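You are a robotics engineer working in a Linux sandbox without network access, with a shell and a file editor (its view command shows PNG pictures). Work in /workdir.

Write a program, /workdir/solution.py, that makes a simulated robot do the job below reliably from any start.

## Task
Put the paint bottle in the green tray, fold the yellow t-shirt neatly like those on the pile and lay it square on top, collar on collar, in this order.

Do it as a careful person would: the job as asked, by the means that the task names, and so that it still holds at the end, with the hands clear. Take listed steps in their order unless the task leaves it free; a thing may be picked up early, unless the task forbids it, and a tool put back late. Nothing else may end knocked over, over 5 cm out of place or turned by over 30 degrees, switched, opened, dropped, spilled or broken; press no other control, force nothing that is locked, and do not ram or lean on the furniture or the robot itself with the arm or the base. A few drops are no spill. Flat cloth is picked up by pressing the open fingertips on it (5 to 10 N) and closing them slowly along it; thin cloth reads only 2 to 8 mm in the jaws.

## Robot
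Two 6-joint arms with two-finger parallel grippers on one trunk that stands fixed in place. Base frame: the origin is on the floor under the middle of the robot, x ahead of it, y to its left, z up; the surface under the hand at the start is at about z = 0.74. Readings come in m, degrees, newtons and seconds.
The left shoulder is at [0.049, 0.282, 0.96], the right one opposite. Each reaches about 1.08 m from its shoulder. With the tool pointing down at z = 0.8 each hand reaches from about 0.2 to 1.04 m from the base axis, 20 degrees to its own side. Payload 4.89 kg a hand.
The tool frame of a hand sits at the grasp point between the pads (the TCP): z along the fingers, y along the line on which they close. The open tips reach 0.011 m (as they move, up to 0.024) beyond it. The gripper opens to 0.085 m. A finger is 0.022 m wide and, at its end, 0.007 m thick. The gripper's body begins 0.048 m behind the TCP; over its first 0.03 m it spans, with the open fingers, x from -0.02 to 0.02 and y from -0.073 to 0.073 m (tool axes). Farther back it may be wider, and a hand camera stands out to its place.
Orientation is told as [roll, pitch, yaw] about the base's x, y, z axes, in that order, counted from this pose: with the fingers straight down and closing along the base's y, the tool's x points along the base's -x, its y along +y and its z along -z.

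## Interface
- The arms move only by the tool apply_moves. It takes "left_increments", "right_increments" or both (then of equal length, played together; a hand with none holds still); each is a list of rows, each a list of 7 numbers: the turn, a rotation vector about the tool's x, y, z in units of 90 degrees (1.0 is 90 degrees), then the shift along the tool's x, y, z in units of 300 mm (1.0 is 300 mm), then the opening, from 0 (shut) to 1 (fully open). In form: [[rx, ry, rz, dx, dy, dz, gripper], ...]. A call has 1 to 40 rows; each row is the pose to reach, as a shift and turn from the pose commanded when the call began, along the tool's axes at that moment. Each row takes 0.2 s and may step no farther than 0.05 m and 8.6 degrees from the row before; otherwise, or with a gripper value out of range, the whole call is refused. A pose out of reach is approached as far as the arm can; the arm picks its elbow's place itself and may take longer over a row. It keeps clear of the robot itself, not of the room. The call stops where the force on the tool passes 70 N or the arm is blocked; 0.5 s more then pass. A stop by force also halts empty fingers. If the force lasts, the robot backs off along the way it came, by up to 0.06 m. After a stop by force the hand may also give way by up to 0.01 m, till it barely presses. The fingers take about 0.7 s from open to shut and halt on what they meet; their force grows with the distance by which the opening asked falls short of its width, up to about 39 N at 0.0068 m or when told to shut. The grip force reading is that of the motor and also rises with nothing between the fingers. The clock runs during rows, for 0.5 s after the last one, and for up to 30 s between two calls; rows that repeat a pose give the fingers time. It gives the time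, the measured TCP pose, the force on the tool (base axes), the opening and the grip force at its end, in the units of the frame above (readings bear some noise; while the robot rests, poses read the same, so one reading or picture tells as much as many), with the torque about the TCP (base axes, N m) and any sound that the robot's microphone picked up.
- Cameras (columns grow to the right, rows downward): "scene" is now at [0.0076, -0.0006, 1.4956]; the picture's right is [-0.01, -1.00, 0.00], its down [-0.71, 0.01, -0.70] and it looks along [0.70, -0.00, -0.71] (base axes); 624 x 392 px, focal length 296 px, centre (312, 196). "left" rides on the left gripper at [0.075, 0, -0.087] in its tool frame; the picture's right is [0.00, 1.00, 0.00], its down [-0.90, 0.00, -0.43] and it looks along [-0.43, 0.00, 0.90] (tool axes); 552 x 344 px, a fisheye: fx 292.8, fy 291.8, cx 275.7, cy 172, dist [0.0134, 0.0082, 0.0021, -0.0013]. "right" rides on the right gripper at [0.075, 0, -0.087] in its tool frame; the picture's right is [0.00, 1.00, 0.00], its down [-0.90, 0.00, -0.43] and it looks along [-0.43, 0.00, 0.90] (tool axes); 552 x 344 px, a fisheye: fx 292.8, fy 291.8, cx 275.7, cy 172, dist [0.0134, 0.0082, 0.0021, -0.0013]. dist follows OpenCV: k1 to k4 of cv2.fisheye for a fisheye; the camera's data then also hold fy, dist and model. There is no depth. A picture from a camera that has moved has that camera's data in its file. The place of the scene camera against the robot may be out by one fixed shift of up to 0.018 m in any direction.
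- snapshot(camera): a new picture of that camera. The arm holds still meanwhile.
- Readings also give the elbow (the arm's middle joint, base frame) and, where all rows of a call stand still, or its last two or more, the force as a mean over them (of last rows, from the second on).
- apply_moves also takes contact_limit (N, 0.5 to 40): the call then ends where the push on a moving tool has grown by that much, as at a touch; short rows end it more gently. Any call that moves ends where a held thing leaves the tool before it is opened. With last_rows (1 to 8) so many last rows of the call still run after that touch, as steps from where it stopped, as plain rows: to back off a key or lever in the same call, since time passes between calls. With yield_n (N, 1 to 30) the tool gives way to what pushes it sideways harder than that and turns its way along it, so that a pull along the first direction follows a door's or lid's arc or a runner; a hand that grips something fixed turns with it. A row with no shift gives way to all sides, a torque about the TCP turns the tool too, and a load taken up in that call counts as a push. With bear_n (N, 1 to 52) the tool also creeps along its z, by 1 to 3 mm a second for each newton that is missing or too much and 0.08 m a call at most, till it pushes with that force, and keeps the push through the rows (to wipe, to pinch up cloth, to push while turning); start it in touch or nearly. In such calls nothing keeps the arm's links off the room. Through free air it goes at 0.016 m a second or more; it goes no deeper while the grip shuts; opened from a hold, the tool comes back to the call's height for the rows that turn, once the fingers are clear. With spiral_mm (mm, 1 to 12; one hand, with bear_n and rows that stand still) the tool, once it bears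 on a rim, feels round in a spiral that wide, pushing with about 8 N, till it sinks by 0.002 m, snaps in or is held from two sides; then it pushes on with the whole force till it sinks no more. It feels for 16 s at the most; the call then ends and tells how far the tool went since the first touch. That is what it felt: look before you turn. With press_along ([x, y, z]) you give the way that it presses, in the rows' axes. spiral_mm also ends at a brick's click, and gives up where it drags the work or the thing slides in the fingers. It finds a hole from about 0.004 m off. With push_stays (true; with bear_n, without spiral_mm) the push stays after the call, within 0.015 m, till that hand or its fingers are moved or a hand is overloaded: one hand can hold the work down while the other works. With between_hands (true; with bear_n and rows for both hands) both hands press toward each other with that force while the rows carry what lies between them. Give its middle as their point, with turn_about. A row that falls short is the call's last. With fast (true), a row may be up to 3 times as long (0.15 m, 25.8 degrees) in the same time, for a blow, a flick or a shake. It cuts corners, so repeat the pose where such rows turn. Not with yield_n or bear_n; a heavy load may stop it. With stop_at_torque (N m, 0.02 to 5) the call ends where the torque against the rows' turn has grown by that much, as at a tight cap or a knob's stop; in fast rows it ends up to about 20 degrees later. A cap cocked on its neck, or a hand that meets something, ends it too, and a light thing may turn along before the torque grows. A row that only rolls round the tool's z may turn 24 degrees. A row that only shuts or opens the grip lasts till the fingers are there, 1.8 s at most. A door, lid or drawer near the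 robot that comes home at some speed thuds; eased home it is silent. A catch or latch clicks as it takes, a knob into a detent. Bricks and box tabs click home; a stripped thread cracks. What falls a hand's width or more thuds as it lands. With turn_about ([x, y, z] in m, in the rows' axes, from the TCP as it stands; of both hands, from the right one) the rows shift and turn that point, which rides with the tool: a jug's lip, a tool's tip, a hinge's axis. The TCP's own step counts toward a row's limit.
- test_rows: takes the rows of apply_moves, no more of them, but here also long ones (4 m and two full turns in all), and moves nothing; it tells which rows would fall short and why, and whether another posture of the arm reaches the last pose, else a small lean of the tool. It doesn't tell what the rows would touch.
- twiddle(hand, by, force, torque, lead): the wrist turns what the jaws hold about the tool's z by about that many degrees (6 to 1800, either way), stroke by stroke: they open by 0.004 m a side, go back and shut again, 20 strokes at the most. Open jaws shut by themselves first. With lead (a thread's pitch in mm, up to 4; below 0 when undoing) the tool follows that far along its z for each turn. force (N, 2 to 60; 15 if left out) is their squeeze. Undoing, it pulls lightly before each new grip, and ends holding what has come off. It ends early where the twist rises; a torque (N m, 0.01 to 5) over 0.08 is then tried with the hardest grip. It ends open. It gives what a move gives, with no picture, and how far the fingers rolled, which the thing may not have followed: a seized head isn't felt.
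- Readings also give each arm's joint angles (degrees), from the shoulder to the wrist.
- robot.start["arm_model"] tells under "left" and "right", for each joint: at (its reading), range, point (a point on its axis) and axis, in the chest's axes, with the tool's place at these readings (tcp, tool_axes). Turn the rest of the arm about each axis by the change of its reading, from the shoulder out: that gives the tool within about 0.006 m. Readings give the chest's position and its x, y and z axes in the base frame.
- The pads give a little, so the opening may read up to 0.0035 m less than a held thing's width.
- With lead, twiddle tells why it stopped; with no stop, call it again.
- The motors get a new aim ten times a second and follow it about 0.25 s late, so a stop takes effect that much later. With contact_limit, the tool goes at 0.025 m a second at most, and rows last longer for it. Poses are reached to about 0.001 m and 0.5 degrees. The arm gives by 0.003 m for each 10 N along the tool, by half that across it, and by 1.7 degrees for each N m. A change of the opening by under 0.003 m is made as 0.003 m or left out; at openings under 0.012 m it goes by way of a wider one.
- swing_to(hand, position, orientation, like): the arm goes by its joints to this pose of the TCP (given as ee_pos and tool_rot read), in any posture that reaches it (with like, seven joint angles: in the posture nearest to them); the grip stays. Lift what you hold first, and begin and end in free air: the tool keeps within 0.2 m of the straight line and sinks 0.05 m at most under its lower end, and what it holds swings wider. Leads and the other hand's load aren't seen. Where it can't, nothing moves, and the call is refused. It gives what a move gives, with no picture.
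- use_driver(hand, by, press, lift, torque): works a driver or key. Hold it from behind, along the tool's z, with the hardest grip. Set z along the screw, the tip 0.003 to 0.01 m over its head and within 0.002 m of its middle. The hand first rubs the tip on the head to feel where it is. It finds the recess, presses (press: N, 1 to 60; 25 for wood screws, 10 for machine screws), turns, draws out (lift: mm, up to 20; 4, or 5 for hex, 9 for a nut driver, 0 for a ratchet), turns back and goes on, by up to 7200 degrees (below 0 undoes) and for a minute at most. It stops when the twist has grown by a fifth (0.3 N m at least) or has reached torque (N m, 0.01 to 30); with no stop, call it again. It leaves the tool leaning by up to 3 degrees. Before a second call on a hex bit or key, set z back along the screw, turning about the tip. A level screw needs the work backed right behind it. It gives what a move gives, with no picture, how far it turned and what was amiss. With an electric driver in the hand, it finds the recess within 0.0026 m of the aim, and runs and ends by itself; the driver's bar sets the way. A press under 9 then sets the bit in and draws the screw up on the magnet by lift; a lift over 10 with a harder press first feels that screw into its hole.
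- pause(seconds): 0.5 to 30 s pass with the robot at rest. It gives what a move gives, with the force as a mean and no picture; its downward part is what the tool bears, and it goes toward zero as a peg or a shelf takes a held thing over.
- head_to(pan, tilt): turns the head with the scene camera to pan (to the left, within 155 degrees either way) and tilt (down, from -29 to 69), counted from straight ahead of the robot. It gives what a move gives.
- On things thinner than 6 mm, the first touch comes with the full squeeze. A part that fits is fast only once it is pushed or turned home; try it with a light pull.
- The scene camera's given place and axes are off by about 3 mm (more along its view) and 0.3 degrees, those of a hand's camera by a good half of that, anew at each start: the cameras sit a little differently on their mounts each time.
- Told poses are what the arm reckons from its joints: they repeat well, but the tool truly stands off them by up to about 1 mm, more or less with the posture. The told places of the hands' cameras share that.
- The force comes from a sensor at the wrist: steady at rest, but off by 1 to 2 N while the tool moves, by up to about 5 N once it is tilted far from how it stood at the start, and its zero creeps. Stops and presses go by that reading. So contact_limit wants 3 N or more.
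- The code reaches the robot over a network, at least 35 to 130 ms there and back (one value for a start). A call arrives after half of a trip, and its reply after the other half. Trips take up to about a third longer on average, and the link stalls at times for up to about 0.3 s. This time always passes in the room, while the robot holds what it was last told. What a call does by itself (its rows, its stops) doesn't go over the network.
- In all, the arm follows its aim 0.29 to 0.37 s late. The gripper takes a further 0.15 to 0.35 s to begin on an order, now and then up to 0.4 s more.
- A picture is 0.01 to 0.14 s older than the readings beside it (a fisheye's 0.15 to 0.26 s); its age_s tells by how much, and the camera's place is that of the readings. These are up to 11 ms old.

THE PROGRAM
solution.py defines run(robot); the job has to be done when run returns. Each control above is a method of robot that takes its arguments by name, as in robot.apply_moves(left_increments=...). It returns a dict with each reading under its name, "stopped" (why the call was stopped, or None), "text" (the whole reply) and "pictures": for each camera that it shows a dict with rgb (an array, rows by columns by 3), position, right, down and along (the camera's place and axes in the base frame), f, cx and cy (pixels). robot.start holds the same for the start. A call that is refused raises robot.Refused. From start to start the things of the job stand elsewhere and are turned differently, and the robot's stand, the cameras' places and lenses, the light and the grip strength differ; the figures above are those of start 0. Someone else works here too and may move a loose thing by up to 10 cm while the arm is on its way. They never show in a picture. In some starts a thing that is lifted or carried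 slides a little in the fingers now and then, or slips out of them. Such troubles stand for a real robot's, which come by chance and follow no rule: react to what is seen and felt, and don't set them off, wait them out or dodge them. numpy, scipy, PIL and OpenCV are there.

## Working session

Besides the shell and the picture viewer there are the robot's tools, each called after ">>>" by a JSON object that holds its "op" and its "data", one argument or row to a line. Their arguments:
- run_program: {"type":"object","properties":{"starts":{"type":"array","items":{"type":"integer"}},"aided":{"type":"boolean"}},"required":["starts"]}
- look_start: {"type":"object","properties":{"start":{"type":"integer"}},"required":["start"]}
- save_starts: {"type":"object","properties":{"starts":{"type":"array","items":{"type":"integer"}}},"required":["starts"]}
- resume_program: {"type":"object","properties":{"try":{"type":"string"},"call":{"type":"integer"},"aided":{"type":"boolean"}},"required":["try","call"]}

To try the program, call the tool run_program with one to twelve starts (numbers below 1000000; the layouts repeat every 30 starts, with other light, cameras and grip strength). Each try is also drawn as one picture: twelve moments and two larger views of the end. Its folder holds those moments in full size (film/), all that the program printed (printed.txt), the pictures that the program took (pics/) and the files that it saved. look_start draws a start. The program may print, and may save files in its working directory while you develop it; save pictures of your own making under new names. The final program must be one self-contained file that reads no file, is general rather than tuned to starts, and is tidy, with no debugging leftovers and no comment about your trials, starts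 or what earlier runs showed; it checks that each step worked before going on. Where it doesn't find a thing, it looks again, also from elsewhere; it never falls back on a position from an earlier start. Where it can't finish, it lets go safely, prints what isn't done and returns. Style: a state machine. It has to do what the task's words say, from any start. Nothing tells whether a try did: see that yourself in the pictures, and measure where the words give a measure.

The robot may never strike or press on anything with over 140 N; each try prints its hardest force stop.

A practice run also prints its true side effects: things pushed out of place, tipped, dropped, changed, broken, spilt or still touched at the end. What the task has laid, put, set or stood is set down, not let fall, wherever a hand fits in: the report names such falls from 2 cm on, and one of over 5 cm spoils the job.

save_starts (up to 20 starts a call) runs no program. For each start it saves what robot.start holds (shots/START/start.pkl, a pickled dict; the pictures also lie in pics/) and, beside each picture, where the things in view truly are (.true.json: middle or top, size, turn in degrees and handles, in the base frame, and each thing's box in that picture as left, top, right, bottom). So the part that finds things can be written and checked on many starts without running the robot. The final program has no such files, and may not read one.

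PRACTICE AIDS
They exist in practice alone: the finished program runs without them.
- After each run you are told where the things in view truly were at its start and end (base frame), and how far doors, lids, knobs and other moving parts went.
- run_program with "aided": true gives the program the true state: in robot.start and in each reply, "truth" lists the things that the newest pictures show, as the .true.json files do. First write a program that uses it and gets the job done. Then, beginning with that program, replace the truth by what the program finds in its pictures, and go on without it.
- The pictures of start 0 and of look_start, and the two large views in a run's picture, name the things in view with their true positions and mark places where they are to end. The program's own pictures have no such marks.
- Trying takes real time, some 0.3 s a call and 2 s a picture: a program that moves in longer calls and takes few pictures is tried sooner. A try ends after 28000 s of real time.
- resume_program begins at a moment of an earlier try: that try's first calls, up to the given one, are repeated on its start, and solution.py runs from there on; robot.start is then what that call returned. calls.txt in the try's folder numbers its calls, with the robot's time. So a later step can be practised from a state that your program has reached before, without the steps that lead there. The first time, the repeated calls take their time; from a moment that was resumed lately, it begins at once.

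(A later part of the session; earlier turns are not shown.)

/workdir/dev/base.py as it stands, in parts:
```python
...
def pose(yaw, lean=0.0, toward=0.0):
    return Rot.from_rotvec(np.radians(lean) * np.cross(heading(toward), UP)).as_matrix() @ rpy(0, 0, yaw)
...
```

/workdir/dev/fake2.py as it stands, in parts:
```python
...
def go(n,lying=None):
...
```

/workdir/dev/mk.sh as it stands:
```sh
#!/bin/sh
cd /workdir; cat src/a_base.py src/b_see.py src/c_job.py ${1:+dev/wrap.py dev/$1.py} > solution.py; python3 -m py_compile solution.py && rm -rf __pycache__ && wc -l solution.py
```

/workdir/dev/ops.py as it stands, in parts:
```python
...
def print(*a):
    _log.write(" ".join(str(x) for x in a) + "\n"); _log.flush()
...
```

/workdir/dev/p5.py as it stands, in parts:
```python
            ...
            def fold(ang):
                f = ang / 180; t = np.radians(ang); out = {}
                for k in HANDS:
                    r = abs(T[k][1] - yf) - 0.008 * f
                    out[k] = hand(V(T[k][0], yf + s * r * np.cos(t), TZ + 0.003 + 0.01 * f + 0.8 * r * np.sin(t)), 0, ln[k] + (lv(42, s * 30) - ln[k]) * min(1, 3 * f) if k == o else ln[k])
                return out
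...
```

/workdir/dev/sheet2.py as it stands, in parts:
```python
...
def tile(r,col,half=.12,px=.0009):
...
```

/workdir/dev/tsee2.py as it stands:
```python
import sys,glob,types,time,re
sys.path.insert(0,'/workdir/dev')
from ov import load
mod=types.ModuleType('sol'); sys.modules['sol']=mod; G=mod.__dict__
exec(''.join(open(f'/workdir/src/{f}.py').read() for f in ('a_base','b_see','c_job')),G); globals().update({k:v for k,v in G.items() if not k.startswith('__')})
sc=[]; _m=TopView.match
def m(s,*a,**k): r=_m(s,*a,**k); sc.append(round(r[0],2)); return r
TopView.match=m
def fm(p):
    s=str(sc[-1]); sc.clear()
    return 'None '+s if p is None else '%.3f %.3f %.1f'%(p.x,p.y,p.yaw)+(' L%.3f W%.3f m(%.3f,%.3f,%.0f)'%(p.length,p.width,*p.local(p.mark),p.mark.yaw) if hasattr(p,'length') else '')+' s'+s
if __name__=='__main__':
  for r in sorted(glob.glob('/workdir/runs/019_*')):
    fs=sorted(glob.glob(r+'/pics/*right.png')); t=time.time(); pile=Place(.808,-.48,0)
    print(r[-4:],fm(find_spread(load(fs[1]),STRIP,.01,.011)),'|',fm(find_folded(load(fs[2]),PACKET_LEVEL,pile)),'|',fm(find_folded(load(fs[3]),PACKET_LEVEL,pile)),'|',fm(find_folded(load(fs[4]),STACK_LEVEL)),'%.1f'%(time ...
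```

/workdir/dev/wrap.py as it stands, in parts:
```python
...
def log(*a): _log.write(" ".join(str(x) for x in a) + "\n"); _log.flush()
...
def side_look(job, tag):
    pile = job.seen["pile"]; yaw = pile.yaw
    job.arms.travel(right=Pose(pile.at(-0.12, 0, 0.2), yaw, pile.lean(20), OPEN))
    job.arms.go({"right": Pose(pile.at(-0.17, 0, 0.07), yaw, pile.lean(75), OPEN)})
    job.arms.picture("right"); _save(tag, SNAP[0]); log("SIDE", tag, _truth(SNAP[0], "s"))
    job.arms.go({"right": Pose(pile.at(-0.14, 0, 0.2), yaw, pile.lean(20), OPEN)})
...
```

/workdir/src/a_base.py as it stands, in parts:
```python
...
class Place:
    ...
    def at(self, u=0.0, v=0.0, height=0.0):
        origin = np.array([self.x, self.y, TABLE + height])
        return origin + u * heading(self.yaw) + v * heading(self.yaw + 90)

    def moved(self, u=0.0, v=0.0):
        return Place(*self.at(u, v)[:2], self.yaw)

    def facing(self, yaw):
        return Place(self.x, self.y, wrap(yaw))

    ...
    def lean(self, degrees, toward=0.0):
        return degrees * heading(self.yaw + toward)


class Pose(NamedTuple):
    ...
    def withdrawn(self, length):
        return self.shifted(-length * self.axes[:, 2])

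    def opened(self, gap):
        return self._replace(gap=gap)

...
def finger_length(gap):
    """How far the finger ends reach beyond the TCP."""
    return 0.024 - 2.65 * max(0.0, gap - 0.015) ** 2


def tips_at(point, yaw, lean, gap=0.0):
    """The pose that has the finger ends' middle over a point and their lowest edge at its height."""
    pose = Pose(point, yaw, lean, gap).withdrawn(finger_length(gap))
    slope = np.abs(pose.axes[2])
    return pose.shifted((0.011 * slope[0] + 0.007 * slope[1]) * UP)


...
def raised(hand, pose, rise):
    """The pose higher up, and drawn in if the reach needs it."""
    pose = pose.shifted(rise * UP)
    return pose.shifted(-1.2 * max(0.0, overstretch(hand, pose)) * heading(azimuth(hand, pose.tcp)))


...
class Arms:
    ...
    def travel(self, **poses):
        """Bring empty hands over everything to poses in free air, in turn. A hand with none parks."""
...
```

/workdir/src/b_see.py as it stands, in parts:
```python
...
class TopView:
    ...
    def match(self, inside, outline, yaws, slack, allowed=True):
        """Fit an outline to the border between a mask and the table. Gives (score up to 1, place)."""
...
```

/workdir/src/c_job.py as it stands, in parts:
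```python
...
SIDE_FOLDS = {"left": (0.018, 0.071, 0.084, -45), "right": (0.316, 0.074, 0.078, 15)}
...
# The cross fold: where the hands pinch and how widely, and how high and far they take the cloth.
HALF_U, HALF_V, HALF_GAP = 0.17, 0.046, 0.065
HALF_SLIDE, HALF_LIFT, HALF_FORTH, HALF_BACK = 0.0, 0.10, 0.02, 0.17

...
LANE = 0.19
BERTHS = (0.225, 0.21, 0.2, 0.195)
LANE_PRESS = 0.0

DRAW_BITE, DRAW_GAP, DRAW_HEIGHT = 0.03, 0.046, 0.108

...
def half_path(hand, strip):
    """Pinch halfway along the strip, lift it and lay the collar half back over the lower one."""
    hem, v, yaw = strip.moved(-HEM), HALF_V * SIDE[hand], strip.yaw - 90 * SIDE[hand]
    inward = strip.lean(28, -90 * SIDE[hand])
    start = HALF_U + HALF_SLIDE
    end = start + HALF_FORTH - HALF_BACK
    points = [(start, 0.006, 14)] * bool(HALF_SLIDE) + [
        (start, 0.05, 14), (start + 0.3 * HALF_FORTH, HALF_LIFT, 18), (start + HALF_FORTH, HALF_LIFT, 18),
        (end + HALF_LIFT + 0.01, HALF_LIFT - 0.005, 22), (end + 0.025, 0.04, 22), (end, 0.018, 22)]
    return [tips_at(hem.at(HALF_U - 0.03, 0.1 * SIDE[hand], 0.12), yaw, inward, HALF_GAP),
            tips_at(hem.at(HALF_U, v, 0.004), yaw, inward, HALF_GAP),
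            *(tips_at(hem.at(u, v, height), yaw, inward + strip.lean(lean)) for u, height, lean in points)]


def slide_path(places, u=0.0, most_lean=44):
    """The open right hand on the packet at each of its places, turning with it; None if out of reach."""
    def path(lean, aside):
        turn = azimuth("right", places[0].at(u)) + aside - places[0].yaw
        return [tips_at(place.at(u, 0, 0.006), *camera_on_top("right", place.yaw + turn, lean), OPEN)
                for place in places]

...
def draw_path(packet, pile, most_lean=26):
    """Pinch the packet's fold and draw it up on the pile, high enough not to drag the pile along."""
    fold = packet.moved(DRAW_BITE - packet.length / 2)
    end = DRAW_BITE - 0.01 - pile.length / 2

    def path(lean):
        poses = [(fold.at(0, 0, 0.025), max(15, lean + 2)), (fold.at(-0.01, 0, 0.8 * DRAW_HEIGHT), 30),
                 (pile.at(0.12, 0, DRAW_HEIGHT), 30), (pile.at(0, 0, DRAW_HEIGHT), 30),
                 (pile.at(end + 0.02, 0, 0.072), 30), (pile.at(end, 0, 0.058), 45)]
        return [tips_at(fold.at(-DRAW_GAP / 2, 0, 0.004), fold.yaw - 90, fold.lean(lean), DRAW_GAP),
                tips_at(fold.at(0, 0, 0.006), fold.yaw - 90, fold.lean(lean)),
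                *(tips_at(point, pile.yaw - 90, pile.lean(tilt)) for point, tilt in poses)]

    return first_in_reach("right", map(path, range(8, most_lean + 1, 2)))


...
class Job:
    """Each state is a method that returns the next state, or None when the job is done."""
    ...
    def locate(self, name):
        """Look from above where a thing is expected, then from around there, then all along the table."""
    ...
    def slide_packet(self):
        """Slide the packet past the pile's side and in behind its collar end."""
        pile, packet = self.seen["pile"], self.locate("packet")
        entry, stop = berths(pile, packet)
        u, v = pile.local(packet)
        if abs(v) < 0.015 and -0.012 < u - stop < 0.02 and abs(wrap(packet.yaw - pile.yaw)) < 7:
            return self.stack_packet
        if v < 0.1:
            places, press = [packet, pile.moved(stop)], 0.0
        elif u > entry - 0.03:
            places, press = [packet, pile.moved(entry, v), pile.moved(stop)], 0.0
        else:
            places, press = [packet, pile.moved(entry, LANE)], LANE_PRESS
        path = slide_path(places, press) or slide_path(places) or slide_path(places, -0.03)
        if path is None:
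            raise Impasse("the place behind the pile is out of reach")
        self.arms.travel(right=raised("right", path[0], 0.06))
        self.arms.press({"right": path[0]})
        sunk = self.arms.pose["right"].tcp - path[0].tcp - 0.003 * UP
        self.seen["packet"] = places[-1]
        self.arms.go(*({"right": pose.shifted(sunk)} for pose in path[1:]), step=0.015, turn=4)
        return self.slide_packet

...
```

```bash
cd /workdir; tail -40 runs/022_start2443/log.txt | cut -c1-330
```

```text
  mv 100.5 fold_sides>follow None | l [0.6552, -0.074, 0.7766] [-22.0, -20.5, 4.2] F[0.4, 0.1, 1.1] g0.0031 | r [0.9503, -0.0878, 0.7768] [8.5, -28.8, -2.1] F[-0.7, -1.0, 3.0] g0.0031 
  mv 102.8 fold_sides>release None | l [0.6551, -0.0967, 0.8363] [-21.9, -20.5, 4.1] F[-0.4, -0.1, 0.8] g0.0449 | r [0.9504, -0.1102, 0.8359] [8.4, -28.7, -2.1] F[-0.6, -1.5, 2.4] g0.0449 
SEE 113.7 (381 s) 6 strip x=0.8222 y=-0.0401 yaw=0.5788 TRUE [{'centre': [0.827, -0.042, 0.748], 'own_corners': [[0.643, -0.014, 0.742], [0.654, -0.093, 0.742], [0.917, 0.003, 0.749], [0.906, -0.096, 0.741]], 'neck': [0.985, -0.038, 0.742], 'top_z': 0.767}] 
  mv 131.0 fold_in_half>pinch>press None | l [0.8142, 0.0136, 0.764] [-0.2, -28.0, -89.6] F[-0.2, -0.6, 5.9] g0.0649 | r [0.8143, -0.0938, 0.7653] [0.0, -28.1, 90.3] F[0.5, 1.6, 3.7] g0.0656 
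  mv 132.3 fold_in_half>pinch>press None | l [0.814, 0.0136, 0.7639] [-0.2, -28.0, -89.6] F[0.9, -0.5, 6.6] g0.0649 | r [0.8144, -0.0934, 0.7645] [0.0, -28.1, 90.4] F[0.0, 0.7, 5.7] g0.066 
  mv 141.8 fold_in_half>pinch None | l [0.8156, 0.016, 0.7696] [-0.2, -28.1, -89.7] F[-2.3, 0.0, 8.0] g0.0082 | r [0.812, -0.0963, 0.7713] [-0.2, -28.3, 90.4] F[0.7, 0.7, 6.9] g0.0085 
  mv 146.1 fold_in_half>follow None | l [0.6951, 0.0153, 0.782] [23.9, -26.8, -94.9] F[-0.1, -0.5, 0.8] g0.0075 | r [0.6959, -0.0982, 0.783] [-23.8, -26.9, 96.5] F[0.9, -0.3, 3.0] g0.0082 
  mv 148.4 fold_in_half>release None | l [0.675, 0.0151, 0.8485] [23.8, -26.8, -94.9] F[-0.6, 0.0, 0.5] g0.0405 | r [0.6764, -0.099, 0.85] [-23.7, -26.9, 96.4] F[0.5, -0.5, 2.5] g0.0405 
SEE 164.1 (689 s) 7 packet x=0.759 y=-0.0367 yaw=5.2443 length=0.178 width=0.17 mark=x=0.7393 y=-0.0355 yaw=8.6905 TRUE [{'centre': [0.749, -0.038, 0.756], 'own_corners': [[0.743, -0.002, 0.741], [0.758, -0.09, 0.741], [0.779, 0.005, 0.766], [0.792, -0.041, 0.75]], 'neck': [0.838, -0.027, 0.742], 'top_z': 0.775}] 
SEE 168.4 (696 s) 8 pile x=0.8877 y=-0.356 yaw=17.7807 length=0.17 width=0.159 mark=x=0.859 y=-0.3589 yaw=19.8024 TRUE [{'centre': [0.89, -0.357, 0.77], 'yaw': -71.0, 'tilt': 0, 'size': [0.163, 0.178, 0.02]}, {'centre': [0.886, -0.35, 0.75], 'yaw': -74.0, 'tilt': 0, 'size': [0.163, 0.178, 0.02]}] 
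SEE 172.6 (704 s) 9 packet x=0.7588 y=-0.0362 yaw=5.2031 length=0.178 width=0.17 mark=x=0.7392 y=-0.0353 yaw=7.6323 TRUE [{'centre': [0.749, -0.038, 0.756], 'own_corners': [[0.743, -0.002, 0.741], [0.758, -0.09, 0.741], [0.779, 0.005, 0.766], [0.792, -0.041, 0.75]], 'neck': [0.838, -0.027, 0.742], 'top_z': 0.775}] 
  mv 177.0 slide_packet>press None | r [0.7834, -0.037, 0.7669] [-0.7, 42.3, -149.8] F[-0.4, 0.6, 13.7] g0.084 
  mv 178.3 slide_packet>press None | r [0.7828, -0.038, 0.7671] [-0.8, 42.4, -149.9] F[1.1, 0.5, 12.1] g0.084 
  mv 182.8 slide_packet None | r [1.0518, -0.1076, 0.7669] [-0.1, 41.8, -136.9] F[-3.6, 0.4, 13.3] g0.0843 
SEE 187.2 (827 s) 10 packet x=1.0136 y=-0.1083 yaw=-3.4495 length=0.184 width=0.163 mark=x=0.9951 y=-0.1028 yaw=1.3402 TRUE [{'centre': [1.001, -0.108, 0.755], 'own_corners': [[1.001, -0.075, 0.741], [0.989, -0.156, 0.741], [1.038, -0.072, 0.762], [1.045, -0.118, 0.746]], 'neck': [1.096, -0.11, 0.742], 'top_z': 0.776}] 
  mv 191.5 slide_packet>press None | r [1.0062, -0.1113, 0.7666] [0.2, 44.1, -157.4] F[-0.6, -1.9, 11.1] g0.0836 
  mv 192.8 slide_packet>press None | r [1.0052, -0.1112, 0.767] [0.3, 44.1, -157.3] F[0.5, -1.3, 10.4] g0.0836 
  mv 198.3 slide_packet None | r [1.0797, -0.2955, 0.7628] [-1.2, 44.2, -137.1] F[-0.8, 2.3, 11.9] g0.084 
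SEE 203.0 (980 s) 11 packet x=1.0816 y=-0.2925 yaw=11.4491 length=0.185 width=0.169 mark=x=1.0644 y=-0.2905 yaw=14.1479 TRUE [{'centre': [1.068, -0.296, 0.754], 'own_corners': [[1.065, -0.261, 0.741], [1.06, -0.346, 0.741], [1.095, -0.252, 0.763], [1.113, -0.292, 0.741]], 'neck': [1.16, -0.272, 0.742], 'top_z': 0.776}] 
SEE 206.7 (987 s) 12 pile x=0.888 y=-0.3563 yaw=17.4392 length=0.172 width=0.159 mark=x=0.8585 y=-0.359 yaw=21.1022 TRUE [{'centre': [0.89, -0.357, 0.77], 'yaw': -71.0, 'tilt': 0, 'size': [0.163, 0.178, 0.02]}, {'centre': [0.886, -0.35, 0.75], 'yaw': -74.0, 'tilt': 0, 'size': [0.163, 0.178, 0.02]}] 
  mv 212.6 stack_packet>pinch>press None | r [0.993, -0.3098, 0.7676] [11.8, 0.1, -78.5] F[0.2, 0.0, 4.5] g0.0456 
  mv 213.9 stack_packet>pinch>press None | r [0.993, -0.3098, 0.7676] [11.8, 0.1, -78.5] F[-0.2, -0.2, 5.7] g0.0459 
  mv 216.6 stack_packet>pinch None | r [1.0152, -0.3052, 0.768] [12.1, 0.3, -78.5] F[-2.2, -1.1, 4.8] g0.0054 
  mv 222.1 stack_packet>follow None | r [0.8092, -0.3814, 0.8189] [44.6, 0.0, -72.6] F[0.0, -1.8, 3.5] g0.0037 
  mv 224.4 stack_packet>release None | r [0.7843, -0.389, 0.8907] [44.6, -0.1, -72.7] F[-0.5, -2.0, 3.6] g0.0405 
SEE 230.3 (1227 s) 13 stack x=0.8801 y=-0.3643 yaw=9.0345 length=0.214 width=0.175 mark=x=0.8675 y=-0.3636 yaw=14.0391 TRUE [{'centre': [0.885, -0.366, 0.792], 'own_corners': [[0.962, -0.31, 0.788], [0.959, -0.407, 0.789], [0.912, -0.322, 0.797], [0.93, -0.358, 0.785]], 'neck': [0.973, -0.349, 0.781], 'top_z': 0.812}] [{'centre'
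  mv 239.4 check_stack>side_look None | r [0.7259, -0.4071, 0.8097] [-1.2, -74.9, 18.5] F[-0.2, -2.5, 6.3] g0.0853 
SIDE sideA [{'centre': [0.885, -0.366, 0.792], 'own_corners': [[0.962, -0.31, 0.788], [0.959, -0.407, 0.789], [0.912, -0.322, 0.797], [0.93, -0.358, 0.785]], 'neck': [0.973, -0.349, 0.781], 'top_z': 0.812}]
  mv 242.8 check_stack>side_look None | r [0.7551, -0.398, 0.9403] [0.1, -20.0, 17.3] F[0.1, -1.1, 1.2] g0.0853 
  mv 246.0 check_stack>press None | r [0.8271, -0.3757, 0.8426] [0.1, -8.0, 17.3] F[-0.3, -0.2, 0.8] g0.0299 
  mv 247.3 check_stack>press None | r [0.8294, -0.375, 0.8299] [0.1, -8.0, 17.3] F[-0.3, -0.3, 0.9] g0.0299 
  mv 251.6 check_stack>press None | r [0.8295, -0.3747, 0.8299] [0.0, -8.1, 17.3] F[-0.1, -0.2, 0.9] g0.0853 
  mv 252.9 check_stack>press None | r [0.8306, -0.374, 0.8193] [0.0, -8.1, 17.3] F[0.1, -0.1, 0.6] g0.0853 
  mv 257.4 check_stack>side_look None | r [0.7259, -0.408, 0.8105] [-0.1, -74.8, 17.5] F[0.0, -2.7, 6.0] g0.0853 
SIDE sideB [{'centre': [0.885, -0.366, 0.792], 'own_corners': [[0.962, -0.31, 0.788], [0.959, -0.407, 0.789], [0.912, -0.322, 0.797], [0.93, -0.358, 0.785]], 'neck': [0.973, -0.349, 0.781], 'top_z': 0.812}]
  mv 261.0 check_stack>side_look None | r [0.7551, -0.3972, 0.9401] [-0.1, -19.8, 17.8] F[-0.1, -0.6, 1.5] g0.0853 
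SEE 268.5 (1335 s) 16 stack x=0.8799 y=-0.3649 yaw=9.22 length=0.214 width=0.175 mark=x=0.8686 y=-0.3635 yaw=12.8804 TRUE [{'centre': [0.885, -0.366, 0.792], 'own_corners': [[0.962, -0.31, 0.788], [0.959, -0.407, 0.789], [0.912, -0.322, 0.797], [0.93, -0.358, 0.785]], 'neck': [0.973, -0.349, 0.781], 'top_z': 0.812}] [{'centre': 
  mv 270.3 let_go None | l [0.548, 0.4981, 0.9994] [0.2, -0.4, 60.3] F[-0.2, 0.2, 0.0] g0.0836 | r [0.8314, -0.3717, 0.9961] [0.0, 14.8, -170.3] F[-0.4, -0.8, 1.1] g0.0853 
  mv 271.2 let_go None | l [0.548, 0.4981, 0.9994] [0.2, -0.4, 60.3] F[-0.3, 0.0, -0.1] g0.0836 | r [0.8314, -0.3717, 0.9961] [0.0, 14.8, -170.3] F[-0.3, -1.0, 1.2] g0.0853 
END real 1345.0992448329926
```

```bash
cd /workdir; for r in runs/022_*; do echo $r; grep "check_stack>press" $r/log.txt | cut -c1-130 | sed -n '2p;4p'; done; python3 dev/sheet2.py 022 sideA sideB
```

```text
runs/022_start2424
  mv 242.2 check_stack>press None | r [0.7462, -0.5097, 0.8285] [0.0, -8.0, -5.3] F[-0.3, -0.2, 0.2] g0.03 
  mv 248.0 check_stack>press None | r [0.7478, -0.5101, 0.817] [0.0, -8.1, -5.3] F[-0.3, 0.2, 0.1] g0.0853 
runs/022_start2427
  mv 229.8 check_stack>press None | r [0.8322, -0.4816, 0.8319] [-0.1, -7.7, -5.7] F[-0.8, -0.8, 1.3] g0.0299 
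  mv 235.5 check_stack>press None | r [0.8338, -0.4818, 0.8211] [-0.2, -8.1, -5.7] F[-0.7, -1.0, 0.7] g0.0849 
runs/022_start2429
  mv 241.2 check_stack>press None | r [0.7537, -0.4873, 0.8285] [-0.2, -7.8, -36.7] F[0.6, 0.2, 0.3] g0.0303 
  mv 246.3 check_stack>press None | r [0.7538, -0.4884, 0.8163] [0.3, -8.0, -37.2] F[0.2, 0.5, 0.5] g0.0847 
runs/022_start2443
  mv 247.3 check_stack>press None | r [0.8294, -0.375, 0.8299] [0.1, -8.0, 17.3] F[-0.3, -0.3, 0.9] g0.0299 
  mv 252.9 check_stack>press None | r [0.8306, -0.374, 0.8193] [0.0, -8.1, 17.3] F[0.1, -0.1, 0.6] g0.0853 
runs/022_start2448
  mv 263.9 check_stack>press None | r [0.7855, -0.4294, 0.8285] [0.1, -8.1, -19.6] F[0.2, 0.5, 0.3] g0.03 
  mv 269.3 check_stack>press None | r [0.7867, -0.4299, 0.8164] [0.1, -8.3, -19.6] F[0.6, 0.1, 0.9] g0.0853 
runs/022_start2451
  mv 265.9 check_stack>press None | r [0.7659, -0.5756, 0.8284] [0.1, -8.2, 26.4] F[0.2, 0.1, -0.2] g0.0295 
  mv 271.3 check_stack>press None | r [0.7677, -0.5755, 0.816] [-0.2, -7.9, 26.0] F[-0.1, -0.1, 0.2] g0.0851 
runs/022_start2468
  mv 255.2 check_stack>press None | r [0.7758, -0.3878, 0.8285] [0.1, -8.2, 19.3] F[-0.4, -0.2, 0.3] g0.03 
  mv 260.5 check_stack>press None | r [0.7773, -0.3879, 0.817] [0.1, -8.1, 18.8] F[-0.1, 0.0, 0.1] g0.085 
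runs/022_start2476
  mv 247.0 check_stack>press None | r [0.805, -0.3592, 0.8286] [0.0, -8.2, 7.0] F[-0.4, 0.5, 0.7] g0.0299 
  mv 252.0 check_stack>press None | r [0.8062, -0.3588, 0.8167] [-0.2, -8.2, 7.0] F[0.0, 0.6, 0.6] g0.0847 
runs/022_start2479
  mv 243.7 check_stack>press None | r [0.6953, -0.3017, 0.8294] [-0.2, -8.0, -6.8] F[0.1, -0.5, -0.3] g0.0296 
  mv 249.1 check_stack>press None | r [0.6958, -0.3017, 0.8165] [0.3, -8.2, -6.7] F[-0.3, -1.2, -0.3] g0.0851 
runs/022_start2495
  mv 245.5 check_stack>press None | r [0.759, -0.4929, 0.8291] [-0.2, -7.8, 0.2] F[-0.5, -0.2, 0.1] g0.0304 
  mv 250.8 check_stack>press None | r [0.7601, -0.4928, 0.8162] [0.2, -8.1, 0.7] F[-0.4, 0.3, 0.2] g0.0853 
runs/022_start2500
  mv 250.3 check_stack>press None | r [0.801, -0.4883, 0.8318] [0.1, -8.4, -24.1] F[0.5, 0.7, 0.3] g0.0304 
  mv 255.9 check_stack>press None | r [0.803, -0.4899, 0.8157] [-0.1, -7.7, -23.8] F[0.4, 0.4, 0.1] g0.0851 
runs/022_start2502
  mv 244.7 check_stack>press None | r [0.7149, -0.4117, 0.8283] [-0.1, -8.0, -33.0] F[-1.0, 1.0, -0.5] g0.03 
  mv 250.0 check_stack>press None | r [0.7162, -0.4119, 0.8168] [-0.2, -8.0, -33.5] F[-1.0, 0.2, -0.5] g0.0851 
```

View /workdir/pics/o.png

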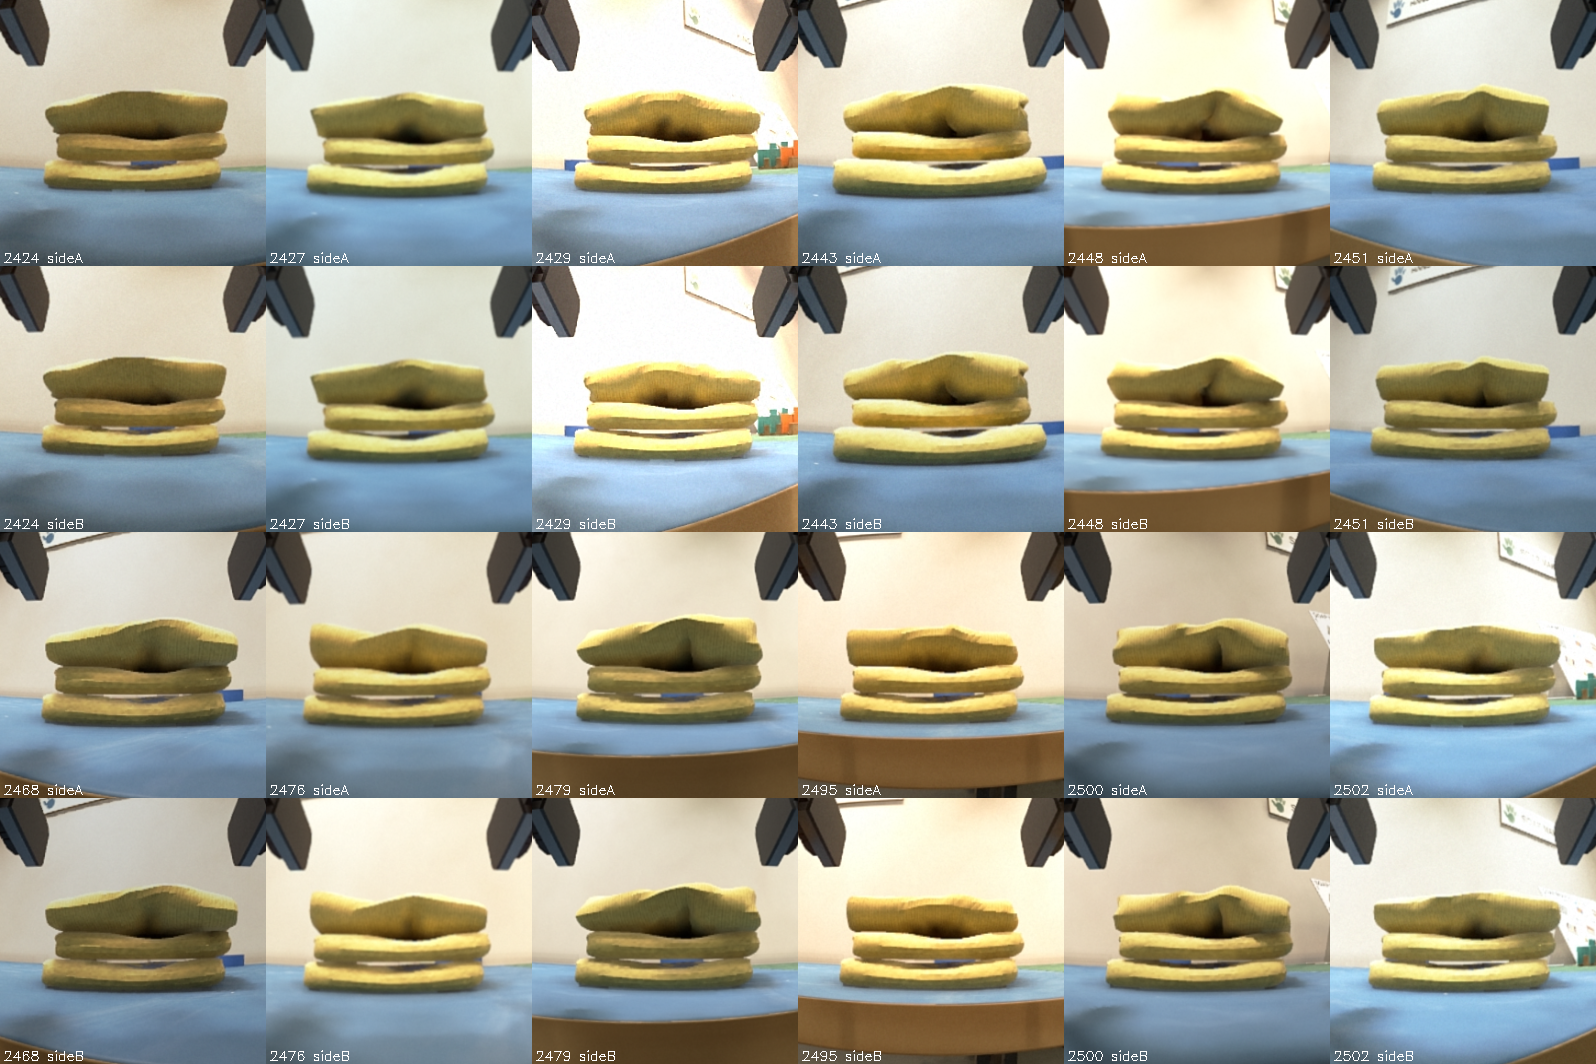

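```bash
cd /workdir
cat > dev/rep.py <<'E'
"""rep.py NNN: one line a run from log.txt (aided)"""
import sys,glob,re,ast,numpy as np
def loc(p,o,yaw):
    a=np.radians(yaw); d=np.array(p[:2])-o[:2]; return np.array([d@[np.cos(a),np.sin(a)],d@[-np.sin(a),np.cos(a)]])*1000
def parse(l):
    m=re.match(r'SEE \S+ \(\d+ s\) (\d+) (.+?) (x=.*?|None) TRUE (\[.*?\}\]|\[\]) ?(\[.*\])?\s*$',l)
    if not m or m[3]=='None': return None
    kv=re.findall(r'(\w+)=(-?[\d.]+)',m[3]); d={}
    for k,v in kv: d[k if k not in d else 'm'+k]=float(v)
    return dict(n=m[2],d=d,t=ast.literal_eval(m[4]),p=ast.literal_eval(m[5]) if m[5] else [])
f=lambda a:'('+','.join('%d'%round(x) for x in a)+')'
for r in sorted(glob.glob(f'/workdir/runs/{sys.argv[1]}_*'),key=lambda p:int(p.split('start')[-1].split('_')[0])):
    L=open(r+'/log.txt').read().splitlines(); S=[s for s in map(parse,L) if s]; n=int(r.split('start')[-1].split('_')[0])
    var=[l for l in L if l.startswith('variant')]
    g=lambda k:[s for s in S if s['n']==k]
    out=f"{n} L{n%30} {var[0][8:] if var else ''}|"
    try:
        pk=g('packet'); d=pk[0]['d']; out+=f" pk0 {f([d['length']*1e3,d['width']*1e3])} mk{f(loc([d['mx'],d['my']],np.array([d['x'],d['y']]),d['yaw']))} n{len(pk)}"
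        pl=g('pile')[-1]; o=np.array([pl['d']['x'],pl['d']['y']]); yaw=pl['d']['yaw']; d=pk[-1]['d']
        out+=f" berth{f([*loc([d['x'],d['y']],o,yaw),d['yaw']-yaw])} {f([d['length']*1e3,d['width']*1e3])} mk{f(loc([d['mx'],d['my']],np.array([d['x'],d['y']]),d['yaw']))}"
        for st in (g('stack') if '-a' in sys.argv else g('stack')[-1:]):
            d=st['d']; out+=f" | st{f([*loc([d['x'],d['y']],o,yaw),d['yaw']-yaw])} {f([d['length']*1e3,d['width']*1e3])} mk{f([*loc([d['mx'],d['my']],o,yaw),d['myaw']-pl['d']['myaw']])}"
            if st['t']:
                t=st['t'][0]; out+=f" T c{f(loc(t['centre'],o,yaw))} neck{f(loc(t['neck'],o,yaw))} z{t['top_z']}"
        if st['p']: out+=' pile'+''.join(f([*(loc(b['centre'],o,yaw)-loc(a['centre'],o,yaw)),b['yaw']-a['yaw']]) for a,b in zip(pl['t'],st['p']))
    except (IndexError,NameError): out+=' ...'
    print(out)
E
python3 dev/rep.py 022
```

```text
2424 L24 0| pk0 (176,172) mk(-21,7) n4 berth(224,5,0) (180,172) mk(-22,9) | st(0,0,-2) (186,168) mk(-28,8,0) T c(-4,-2) neck(80,3) z0.815 pile(0,0,0)(0,0,0)
2427 L27 0| pk0 (176,163) mk(-21,3) n4 berth(207,5,-1) (178,161) mk(-19,3) | st(6,1,-1) (189,171) mk(-22,3,-3) T c(2,0) neck(86,-3) z0.823 pile(3,-2,0)(-2,0,0)
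2429 L29 0| pk0 (178,163) mk(-22,4) n4 berth(224,3,-3) (185,171) mk(-23,2) | st(8,-3,-1) (187,166) mk(-16,1,1) T c(2,-2) neck(91,2) z0.813 pile(0,0,0)(0,0,0)
2443 L13 1| pk0 (178,170) mk(-20,3) n4 berth(204,3,-6) (185,169) mk(-16,5) | st(-10,-6,-8) (214,175) mk(-21,-1,-8) T c(-6,-8) neck(83,-19) z0.812 pile(-8,0,0)(-34,-2,4)
2448 L18 1| pk0 (173,159) mk(-22,10) n4 berth(222,1,-6) (182,154) mk(-23,12) | st(3,-3,-3) (189,169) mk(-26,3,-10) T c(-5,-3) neck(81,-13) z0.819 pile(0,0,0)(0,0,0)
2451 L21 1| pk0 (177,162) mk(-21,2) n5 berth(225,2,-4) (187,158) mk(-21,2) | st(6,-3,-6) (191,164) mk(-18,-1,-6) T c(1,-4) neck(91,-10) z0.814 pile(0,0,0)(0,0,0)
2468 L8 2| pk0 (186,171) mk(-27,-5) n4 berth(224,1,-3) (187,170) mk(-25,-4) | st(-4,-5,-5) (191,182) mk(-35,-6,2) T c(-14,-5) neck(73,-5) z0.81 pile(0,0,0)(0,0,0)
2476 L16 2| pk0 (186,160) mk(-25,7) n4 berth(210,4,0) (184,165) mk(-23,7) | st(4,1,1) (185,170) mk(-24,7,2) T c(-5,4) neck(81,12) z0.811 pile(-4,0,-1)(-1,0,0)
2479 L19 2| pk0 (185,186) mk(-22,6) n4 berth(223,6,-1) (190,185) mk(-20,5) | st(-1,-5,-3) (195,193) mk(-23,1,-4) T c(-5,-8) neck(85,-8) z0.814 pile(-2,0,0)(0,0,0)
2495 L5 3| pk0 (179,162) mk(-21,2) n4 berth(224,3,-1) (184,160) mk(-20,3) | st(15,0,0) (193,168) mk(-12,1,-4) T c(8,1) neck(97,0) z0.815 pile(-1,0,0)(0,0,0)
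2500 L10 3| pk0 (178,170) mk(-23,5) n4 berth(225,4,-1) (187,169) mk(-20,6) | st(6,-5,-4) (191,175) mk(-19,1,-5) T c(-1,-6) neck(88,-10) z0.813 pile(0,0,0)(0,0,0)
2502 L12 3| pk0 (171,168) mk(-22,2) n4 berth(224,6,-4) (175,167) mk(-22,0) | st(3,-6,-4) (186,173) mk(-25,-2,-4) T c(-3,-6) neck(82,-15) z0.814 pile(0,0,0)(0,0,0)
```

```bash
cd /workdir; python3 - <<'E'
import sys; sys.path.insert(0,'dev')
from sheet2 import *
rows=[]
runs=['runs/022_start%d'%n for n in (2424,2443,2495,2500)]
for col in ('strip:0','packet:0','stack:0'):
    rows.append(np.hstack([tile(r,col,px=.0006) for r in runs]))
Image.fromarray(np.vstack(rows)).save('pics/o.png')
E
```

```text
(no output)
```

View /workdir/pics/o.png

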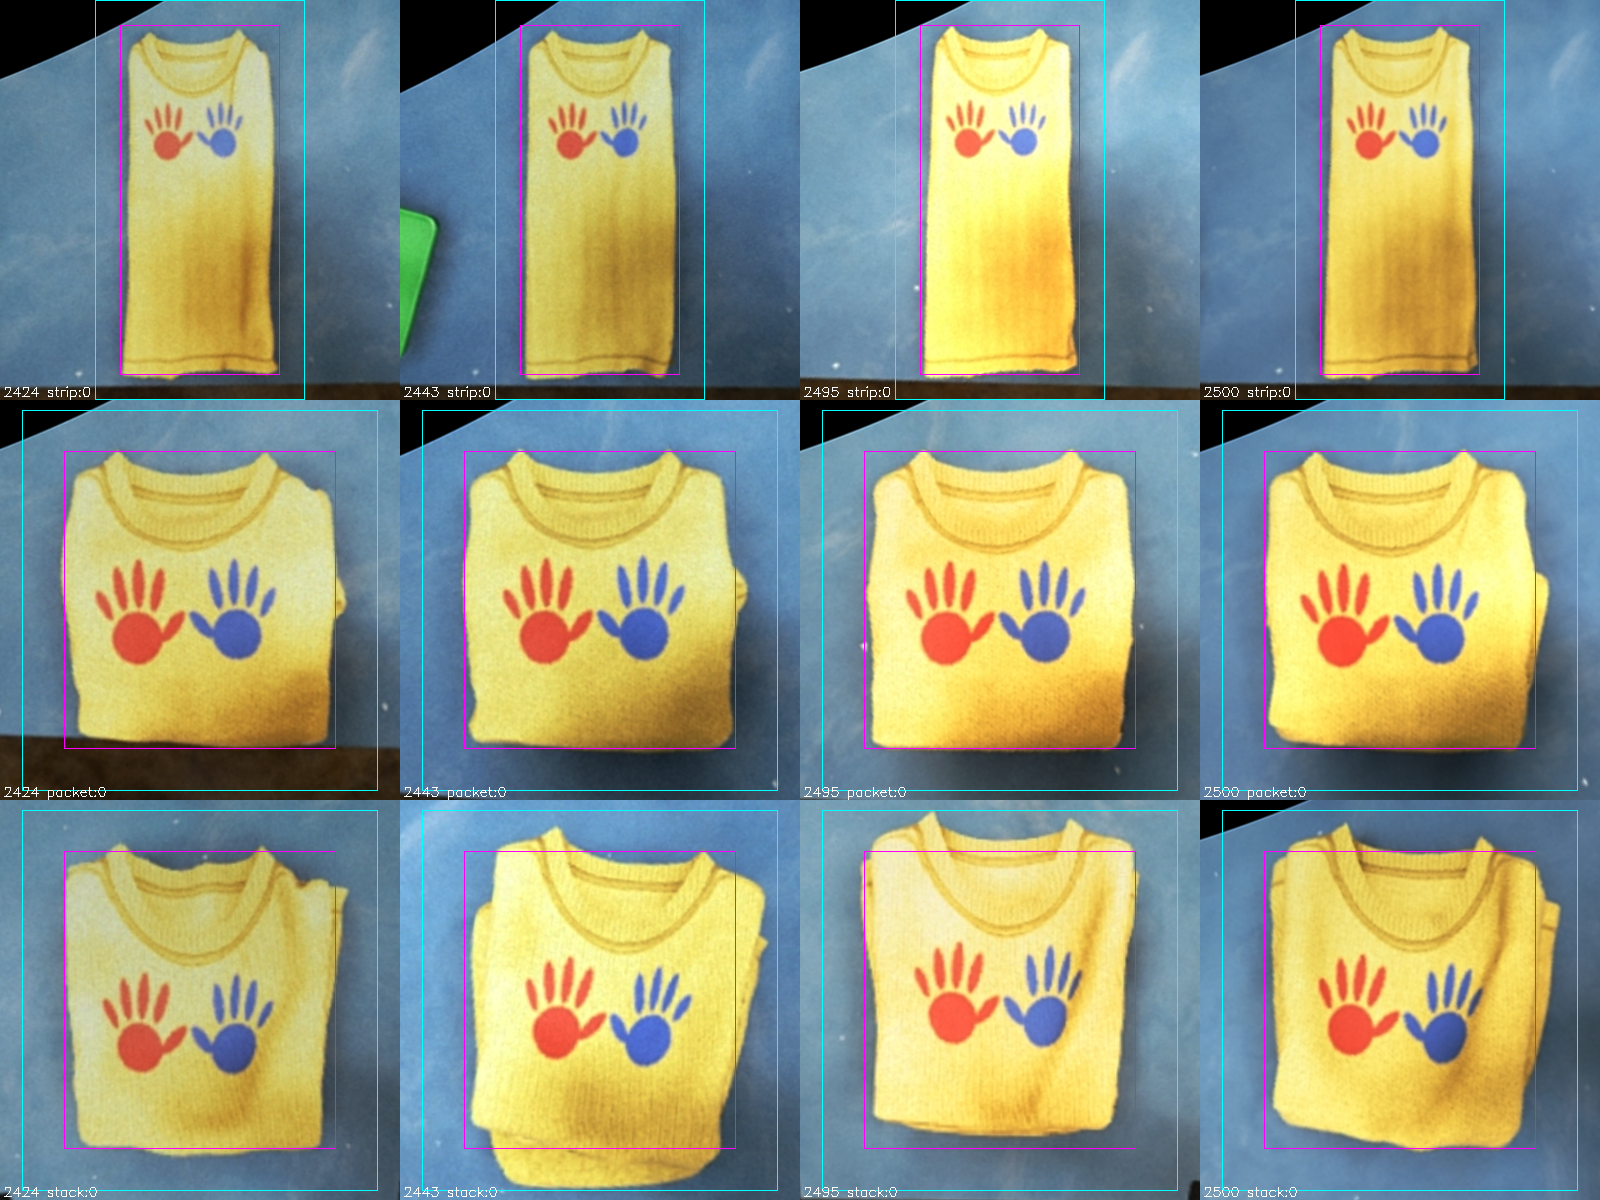

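```bash
cd /workdir; python3 - <<'E'
import re
p='src/c_job.py'; s=open(p).read()
s=s.replace("HALF_U, HALF_V, HALF_GAP = 0.17, 0.046, 0.065\nHALF_SLIDE, HALF_LIFT, HALF_FORTH, HALF_BACK = 0.0, 0.10, 0.02, 0.17","HALF_U, HALF_V, HALF_GAP = 0.17, 0.048, 0.06\nHALF_SLIDE, HALF_LIFT, HALF_FORTH, HALF_BACK = 0.04, 0.095, 0.02, 0.17")
s=s.replace("""    points = [(start, 0.006, 14)] * bool(HALF_SLIDE) + [
        (start, 0.05, 14), (start + 0.3 * HALF_FORTH, HALF_LIFT, 18), (start + HALF_FORTH, HALF_LIFT, 18),
        (end + HALF_LIFT + 0.01, HALF_LIFT - 0.005, 22), (end + 0.025, 0.04, 22), (end, 0.018, 22)]""",
"""    points = [(start, 0.006, 14), (start, 0.05, 14), (start + 0.3 * HALF_FORTH, HALF_LIFT, 18),
              (start + HALF_FORTH, HALF_LIFT, 18), (end + HALF_LIFT + 0.01, HALF_LIFT - 0.005, 22),
              (end + 0.025, 0.04, 22), (end, 0.018, 22)]""")
s=s.replace("LANE_PRESS = 0.0\n","SLIDE_TWIST = 3\n")
s=s.replace("DRAW_BITE, DRAW_GAP, DRAW_HEIGHT = 0.03, 0.046, 0.108","DRAW_BITE, DRAW_GAP, DRAW_HEIGHT, DRAW_LEAN = 0.03, 0.046, 0.108, 30")
s=s.replace("end = DRAW_BITE - 0.01 - pile.length / 2","end = DRAW_BITE - 0.015 - pile.length / 2")
s=s.replace("""(fold.at(-0.01, 0, 0.8 * DRAW_HEIGHT), 30),
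                 (pile.at(0.12, 0, DRAW_HEIGHT), 30), (pile.at(0, 0, DRAW_HEIGHT), 30),
                 (pile.at(end + 0.02, 0, 0.072), 30), (pile.at(end, 0, 0.058), 45)]""","""(fold.at(-0.01, 0, 0.8 * DRAW_HEIGHT), min(40, DRAW_LEAN)),
                 (pile.at(0.12, 0, DRAW_HEIGHT), DRAW_LEAN), (pile.at(0, 0, DRAW_HEIGHT), DRAW_LEAN),
                 (pile.at(end + 0.02, 0, 0.072), min(50, DRAW_LEAN)), (pile.at(end, 0, 0.058), 45)]""")
s=s.replace("""        if v < 0.1:
            places, press = [packet, pile.moved(stop)], 0.0
        elif u > entry - 0.03:
            places, press = [packet, pile.moved(entry, v), pile.moved(stop)], 0.0
        else:
            places, press = [packet, pile.moved(entry, LANE)], LANE_PRESS
        path = slide_path(places, press) or slide_path(places) or slide_path(places, -0.03)
""","""        if v < 0.1:
            places = [packet, pile.moved(stop)]
        elif u > entry - 0.03:
            places = [packet, pile.moved(entry, v), pile.moved(stop).facing(pile.yaw + SLIDE_TWIST)]
        else:
            places = [packet, pile.moved(entry, LANE)]
        path = slide_path(places) or slide_path(places, -0.03)
""")
open(p,'w').write(s)
E
cat > dev/v23.py <<'E'
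def variant(n):
    g = globals(); k = n // 30 % 6
    g.update(DRAW_LEAN=(30, 50, 65)[k % 3]); SIDE_FOLDS["left"] = (0.018, (0.071, 0.064)[k // 3], 0.084, -45)
    log("variant", DRAW_LEAN, SIDE_FOLDS["left"][1])
_cs = Job.check_stack
def check_stack(s):
    s.locate("stack"); side_look(s, "sideA"); pile = s.seen["pile"]; yaw = pile.yaw
    p = tips_at(pile.at(-0.062, 0, 0.056), yaw, pile.lean(8), 0.02)
    s.arms.travel(right=raised("right", p, 0.06)); s.arms.press({"right": p}, 5)
    s.locate("stack"); side_look(s, "sideB")
    p = tips_at(pile.at(-0.05, 0, 0.054), yaw, pile.lean(8), 0.05)
    s.arms.travel(right=raised("right", p, 0.06)); s.arms.press({"right": p}, 3); q = s.arms.pose["right"]
    s.arms.go(*[{"right": q.opened(w).withdrawn(finger_length(w) - finger_length(0.05))} for w in (0.055, 0.06, 0.065, 0.07, 0.075, 0.075, 0.075)])
    s.locate("stack"); side_look(s, "sideC")
    return None
Job.check_stack = check_stack
E
dev/mk.sh; python3 dev/fake2.py 13 27 16 23 10 7 2>&1 | tail -12; cat dev/fake2.py | head -60
```

```text
862 solution.py
13 t=203 calls=52 B r25 | shift -0.008 lean 16 | (0.21, 0.21) | slide() 30 | slide() 34 | draw 16 | Done.
27 t=187 calls=53 B r25 | shift -0.012 lean 8 | (0.195, 0.21) | slide() 38 | TAPE -0.003 | draw 18 | Done.
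16 t=204 calls=52 B l25 | shift -0.050 lean 20 | (0.2, 0.21) | slide() 28 | draw 10 | Done.
23 t=206 calls=53 B r25 | shift -0.000 lean 10 | (0.195, 0.225) | slide() 36 | draw 12 | Done.
10 t=208 calls=53 B r25 | shift -0.000 lean 8 | (0.195, 0.225) | slide() 38 | TAPE 0.009 | draw 12 | Done.
7 t=202 calls=51 B r25 | shift -0.000 lean 8 | (0.225, 0.225) | slide() 26 | draw 8 | Done.
import sys,pickle,json,traceback,io,contextlib
sys.path.insert(0,'/workdir/dev')
import numpy as np
from scipy.spatial.transform import Rotation as Rot
import base
from lay import layout
SRC=''.join(open(f'/workdir/src/{f}.py').read() for f in ('a_base','b_see','c_job'))
H=base.HANDS
def fk(m,q):
    R=np.eye(3); t=np.zeros(3); ax=[]; pt=[]
    for a,p,d in zip(m['axis'],m['point'],np.radians(q-np.array(m['at']))):
        a=np.array(a); p=np.array(p); ax.append(R@a); pt.append(R@p+t)
        r=Rot.from_rotvec(a*d).as_matrix(); t=t+R@(p-r@p); R=R@r
    P=R@np.array(m['tcp'])+t
    J=np.array([np.r_[np.cross(a,P-p),a*0.3] for a,p in zip(ax,pt)]).T
    return P+[0,0,0.96],R@np.array(m['tool_axes']).T,J
def ik(m,q,p,R):
    rg=np.array(m['range'])
    for _ in range(12):
        P,Q,J=fk(m,q); e=np.r_[p-P,0.3*Rot.from_matrix(R@Q.T).as_rotvec()]
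        if np.linalg.norm(e)<2e-4: break
        q=np.clip(q+np.degrees(J.T@np.linalg.solve(J@J.T+1e-5*np.eye(6),e)),rg[:,0],rg[:,1])
    return q,np.linalg.norm(e)
def where(): return '>'.join(f.name for f in traceback.extract_stack() if f.filename=='sol' and f.name not in('run','go','move'))
class Fake:
    class Refused(Exception): pass
    def __init__(s,n):
        s.start=pickle.load(open(f'/workdir/shots/{n%30}/start.pkl','rb')); s.n=0; s.cur=dict(s.start); s.t=0; s.obst={}; s.msgs=[]
        s.p={h:np.array(s.start[h+'_ee_pos']) for h in H}; s.R={h:base.rpy(*s.start[h+'_tool_rot']) for h in H}
        s.q={h:np.array(s.start[h+'_joint angles']) for h in H}
    def pause(s,seconds): s.t+=seconds; return s.cur
    def snapshot(s,camera): s.t+=1; return dict(s.cur,pictures={camera:{}})
    def apply_moves(s,**kw):
        s.n+=1; rows={h:kw[h+'_increments'] for h in H if h+'_increments' in kw}; p0=dict(s.p); R0=dict(s.R); bad={}; w=where()
        def note(k,v):
            if k not in bad or v>bad[k]: bad[k]=round(float(v),3)
        s.cur=dict(s.cur,stopped=None)
        for k in range(len(next(iter(rows.values())))):
            for h,r in rows.items():
                p=p0[h]+R0[h]@np.array(r[k][3:6])*0.3; R=R0[h]@Rot.from_rotvec(np.array(r[k][:3])*np.pi/2).as_matrix()
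                assert np.linalg.norm(p-s.p[h])<=0.05 and np.degrees(Rot.from_matrix(s.R[h].T@R).magnitude())<=8.6,(s.n,k,h)
                s.p[h],s.R[h]=p,R; s.q[h],e=ik(s.start['arm_model'][h],s.q[h],p,R)
                if e>0.001: note('ik_'+h,e)
                if abs(s.q[h][6])>173: note('j7_'+h,abs(s.q[h][6]))
                g=r[k][6]*0.085; s.cur[h+'_finger_gap']=max(g,0.037 if 'bottle' in w else 0.004)
                caps=base.capsules(h,p,R); f=np.linspace(0,1,10)[:,None]
                for i,(a,b,rad) in enumerate(caps):
                    P=a+f*(b-a)
                    if i and (P[:,2].min()-rad<0.75): note(f'table_{h}{i}',0.74-P[:,2].min()+rad)
                    if 'bottle' in s.obst and ('bottle' not in w or 'locate' in w):
                        c=s.obst['bottle']; d=np.hypot(np.maximum(0,np.hypot(*(P[:,:2]-c).T)-0.019),np.maximum(0,P[:,2]-0.844)).min()-rad
                        if d<0.02: note(f'bottle_{h}{i}',-d)
                    if i:
                        c,psi=s.obst['pile']; L=(P[:,:2]-c)@np.array([base.heading(psi)[:2],base.heading(psi+90)[:2]]).T
                        d=np.linalg.norm(np.maximum(0,np.c_[abs(L)-[0.089,0.082],P[:,2]-0.78]),axis=1).min()-rad
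                        if d<0.008: note(f'pile_{h}{i}',-d)
            c=base.clearance(s.p['left'],s.R['left'],s.p['right'],s.R['right'])
            if c<0.03: note('arms',-c)
            s.t+=0.2
        s.t+=0.5
```

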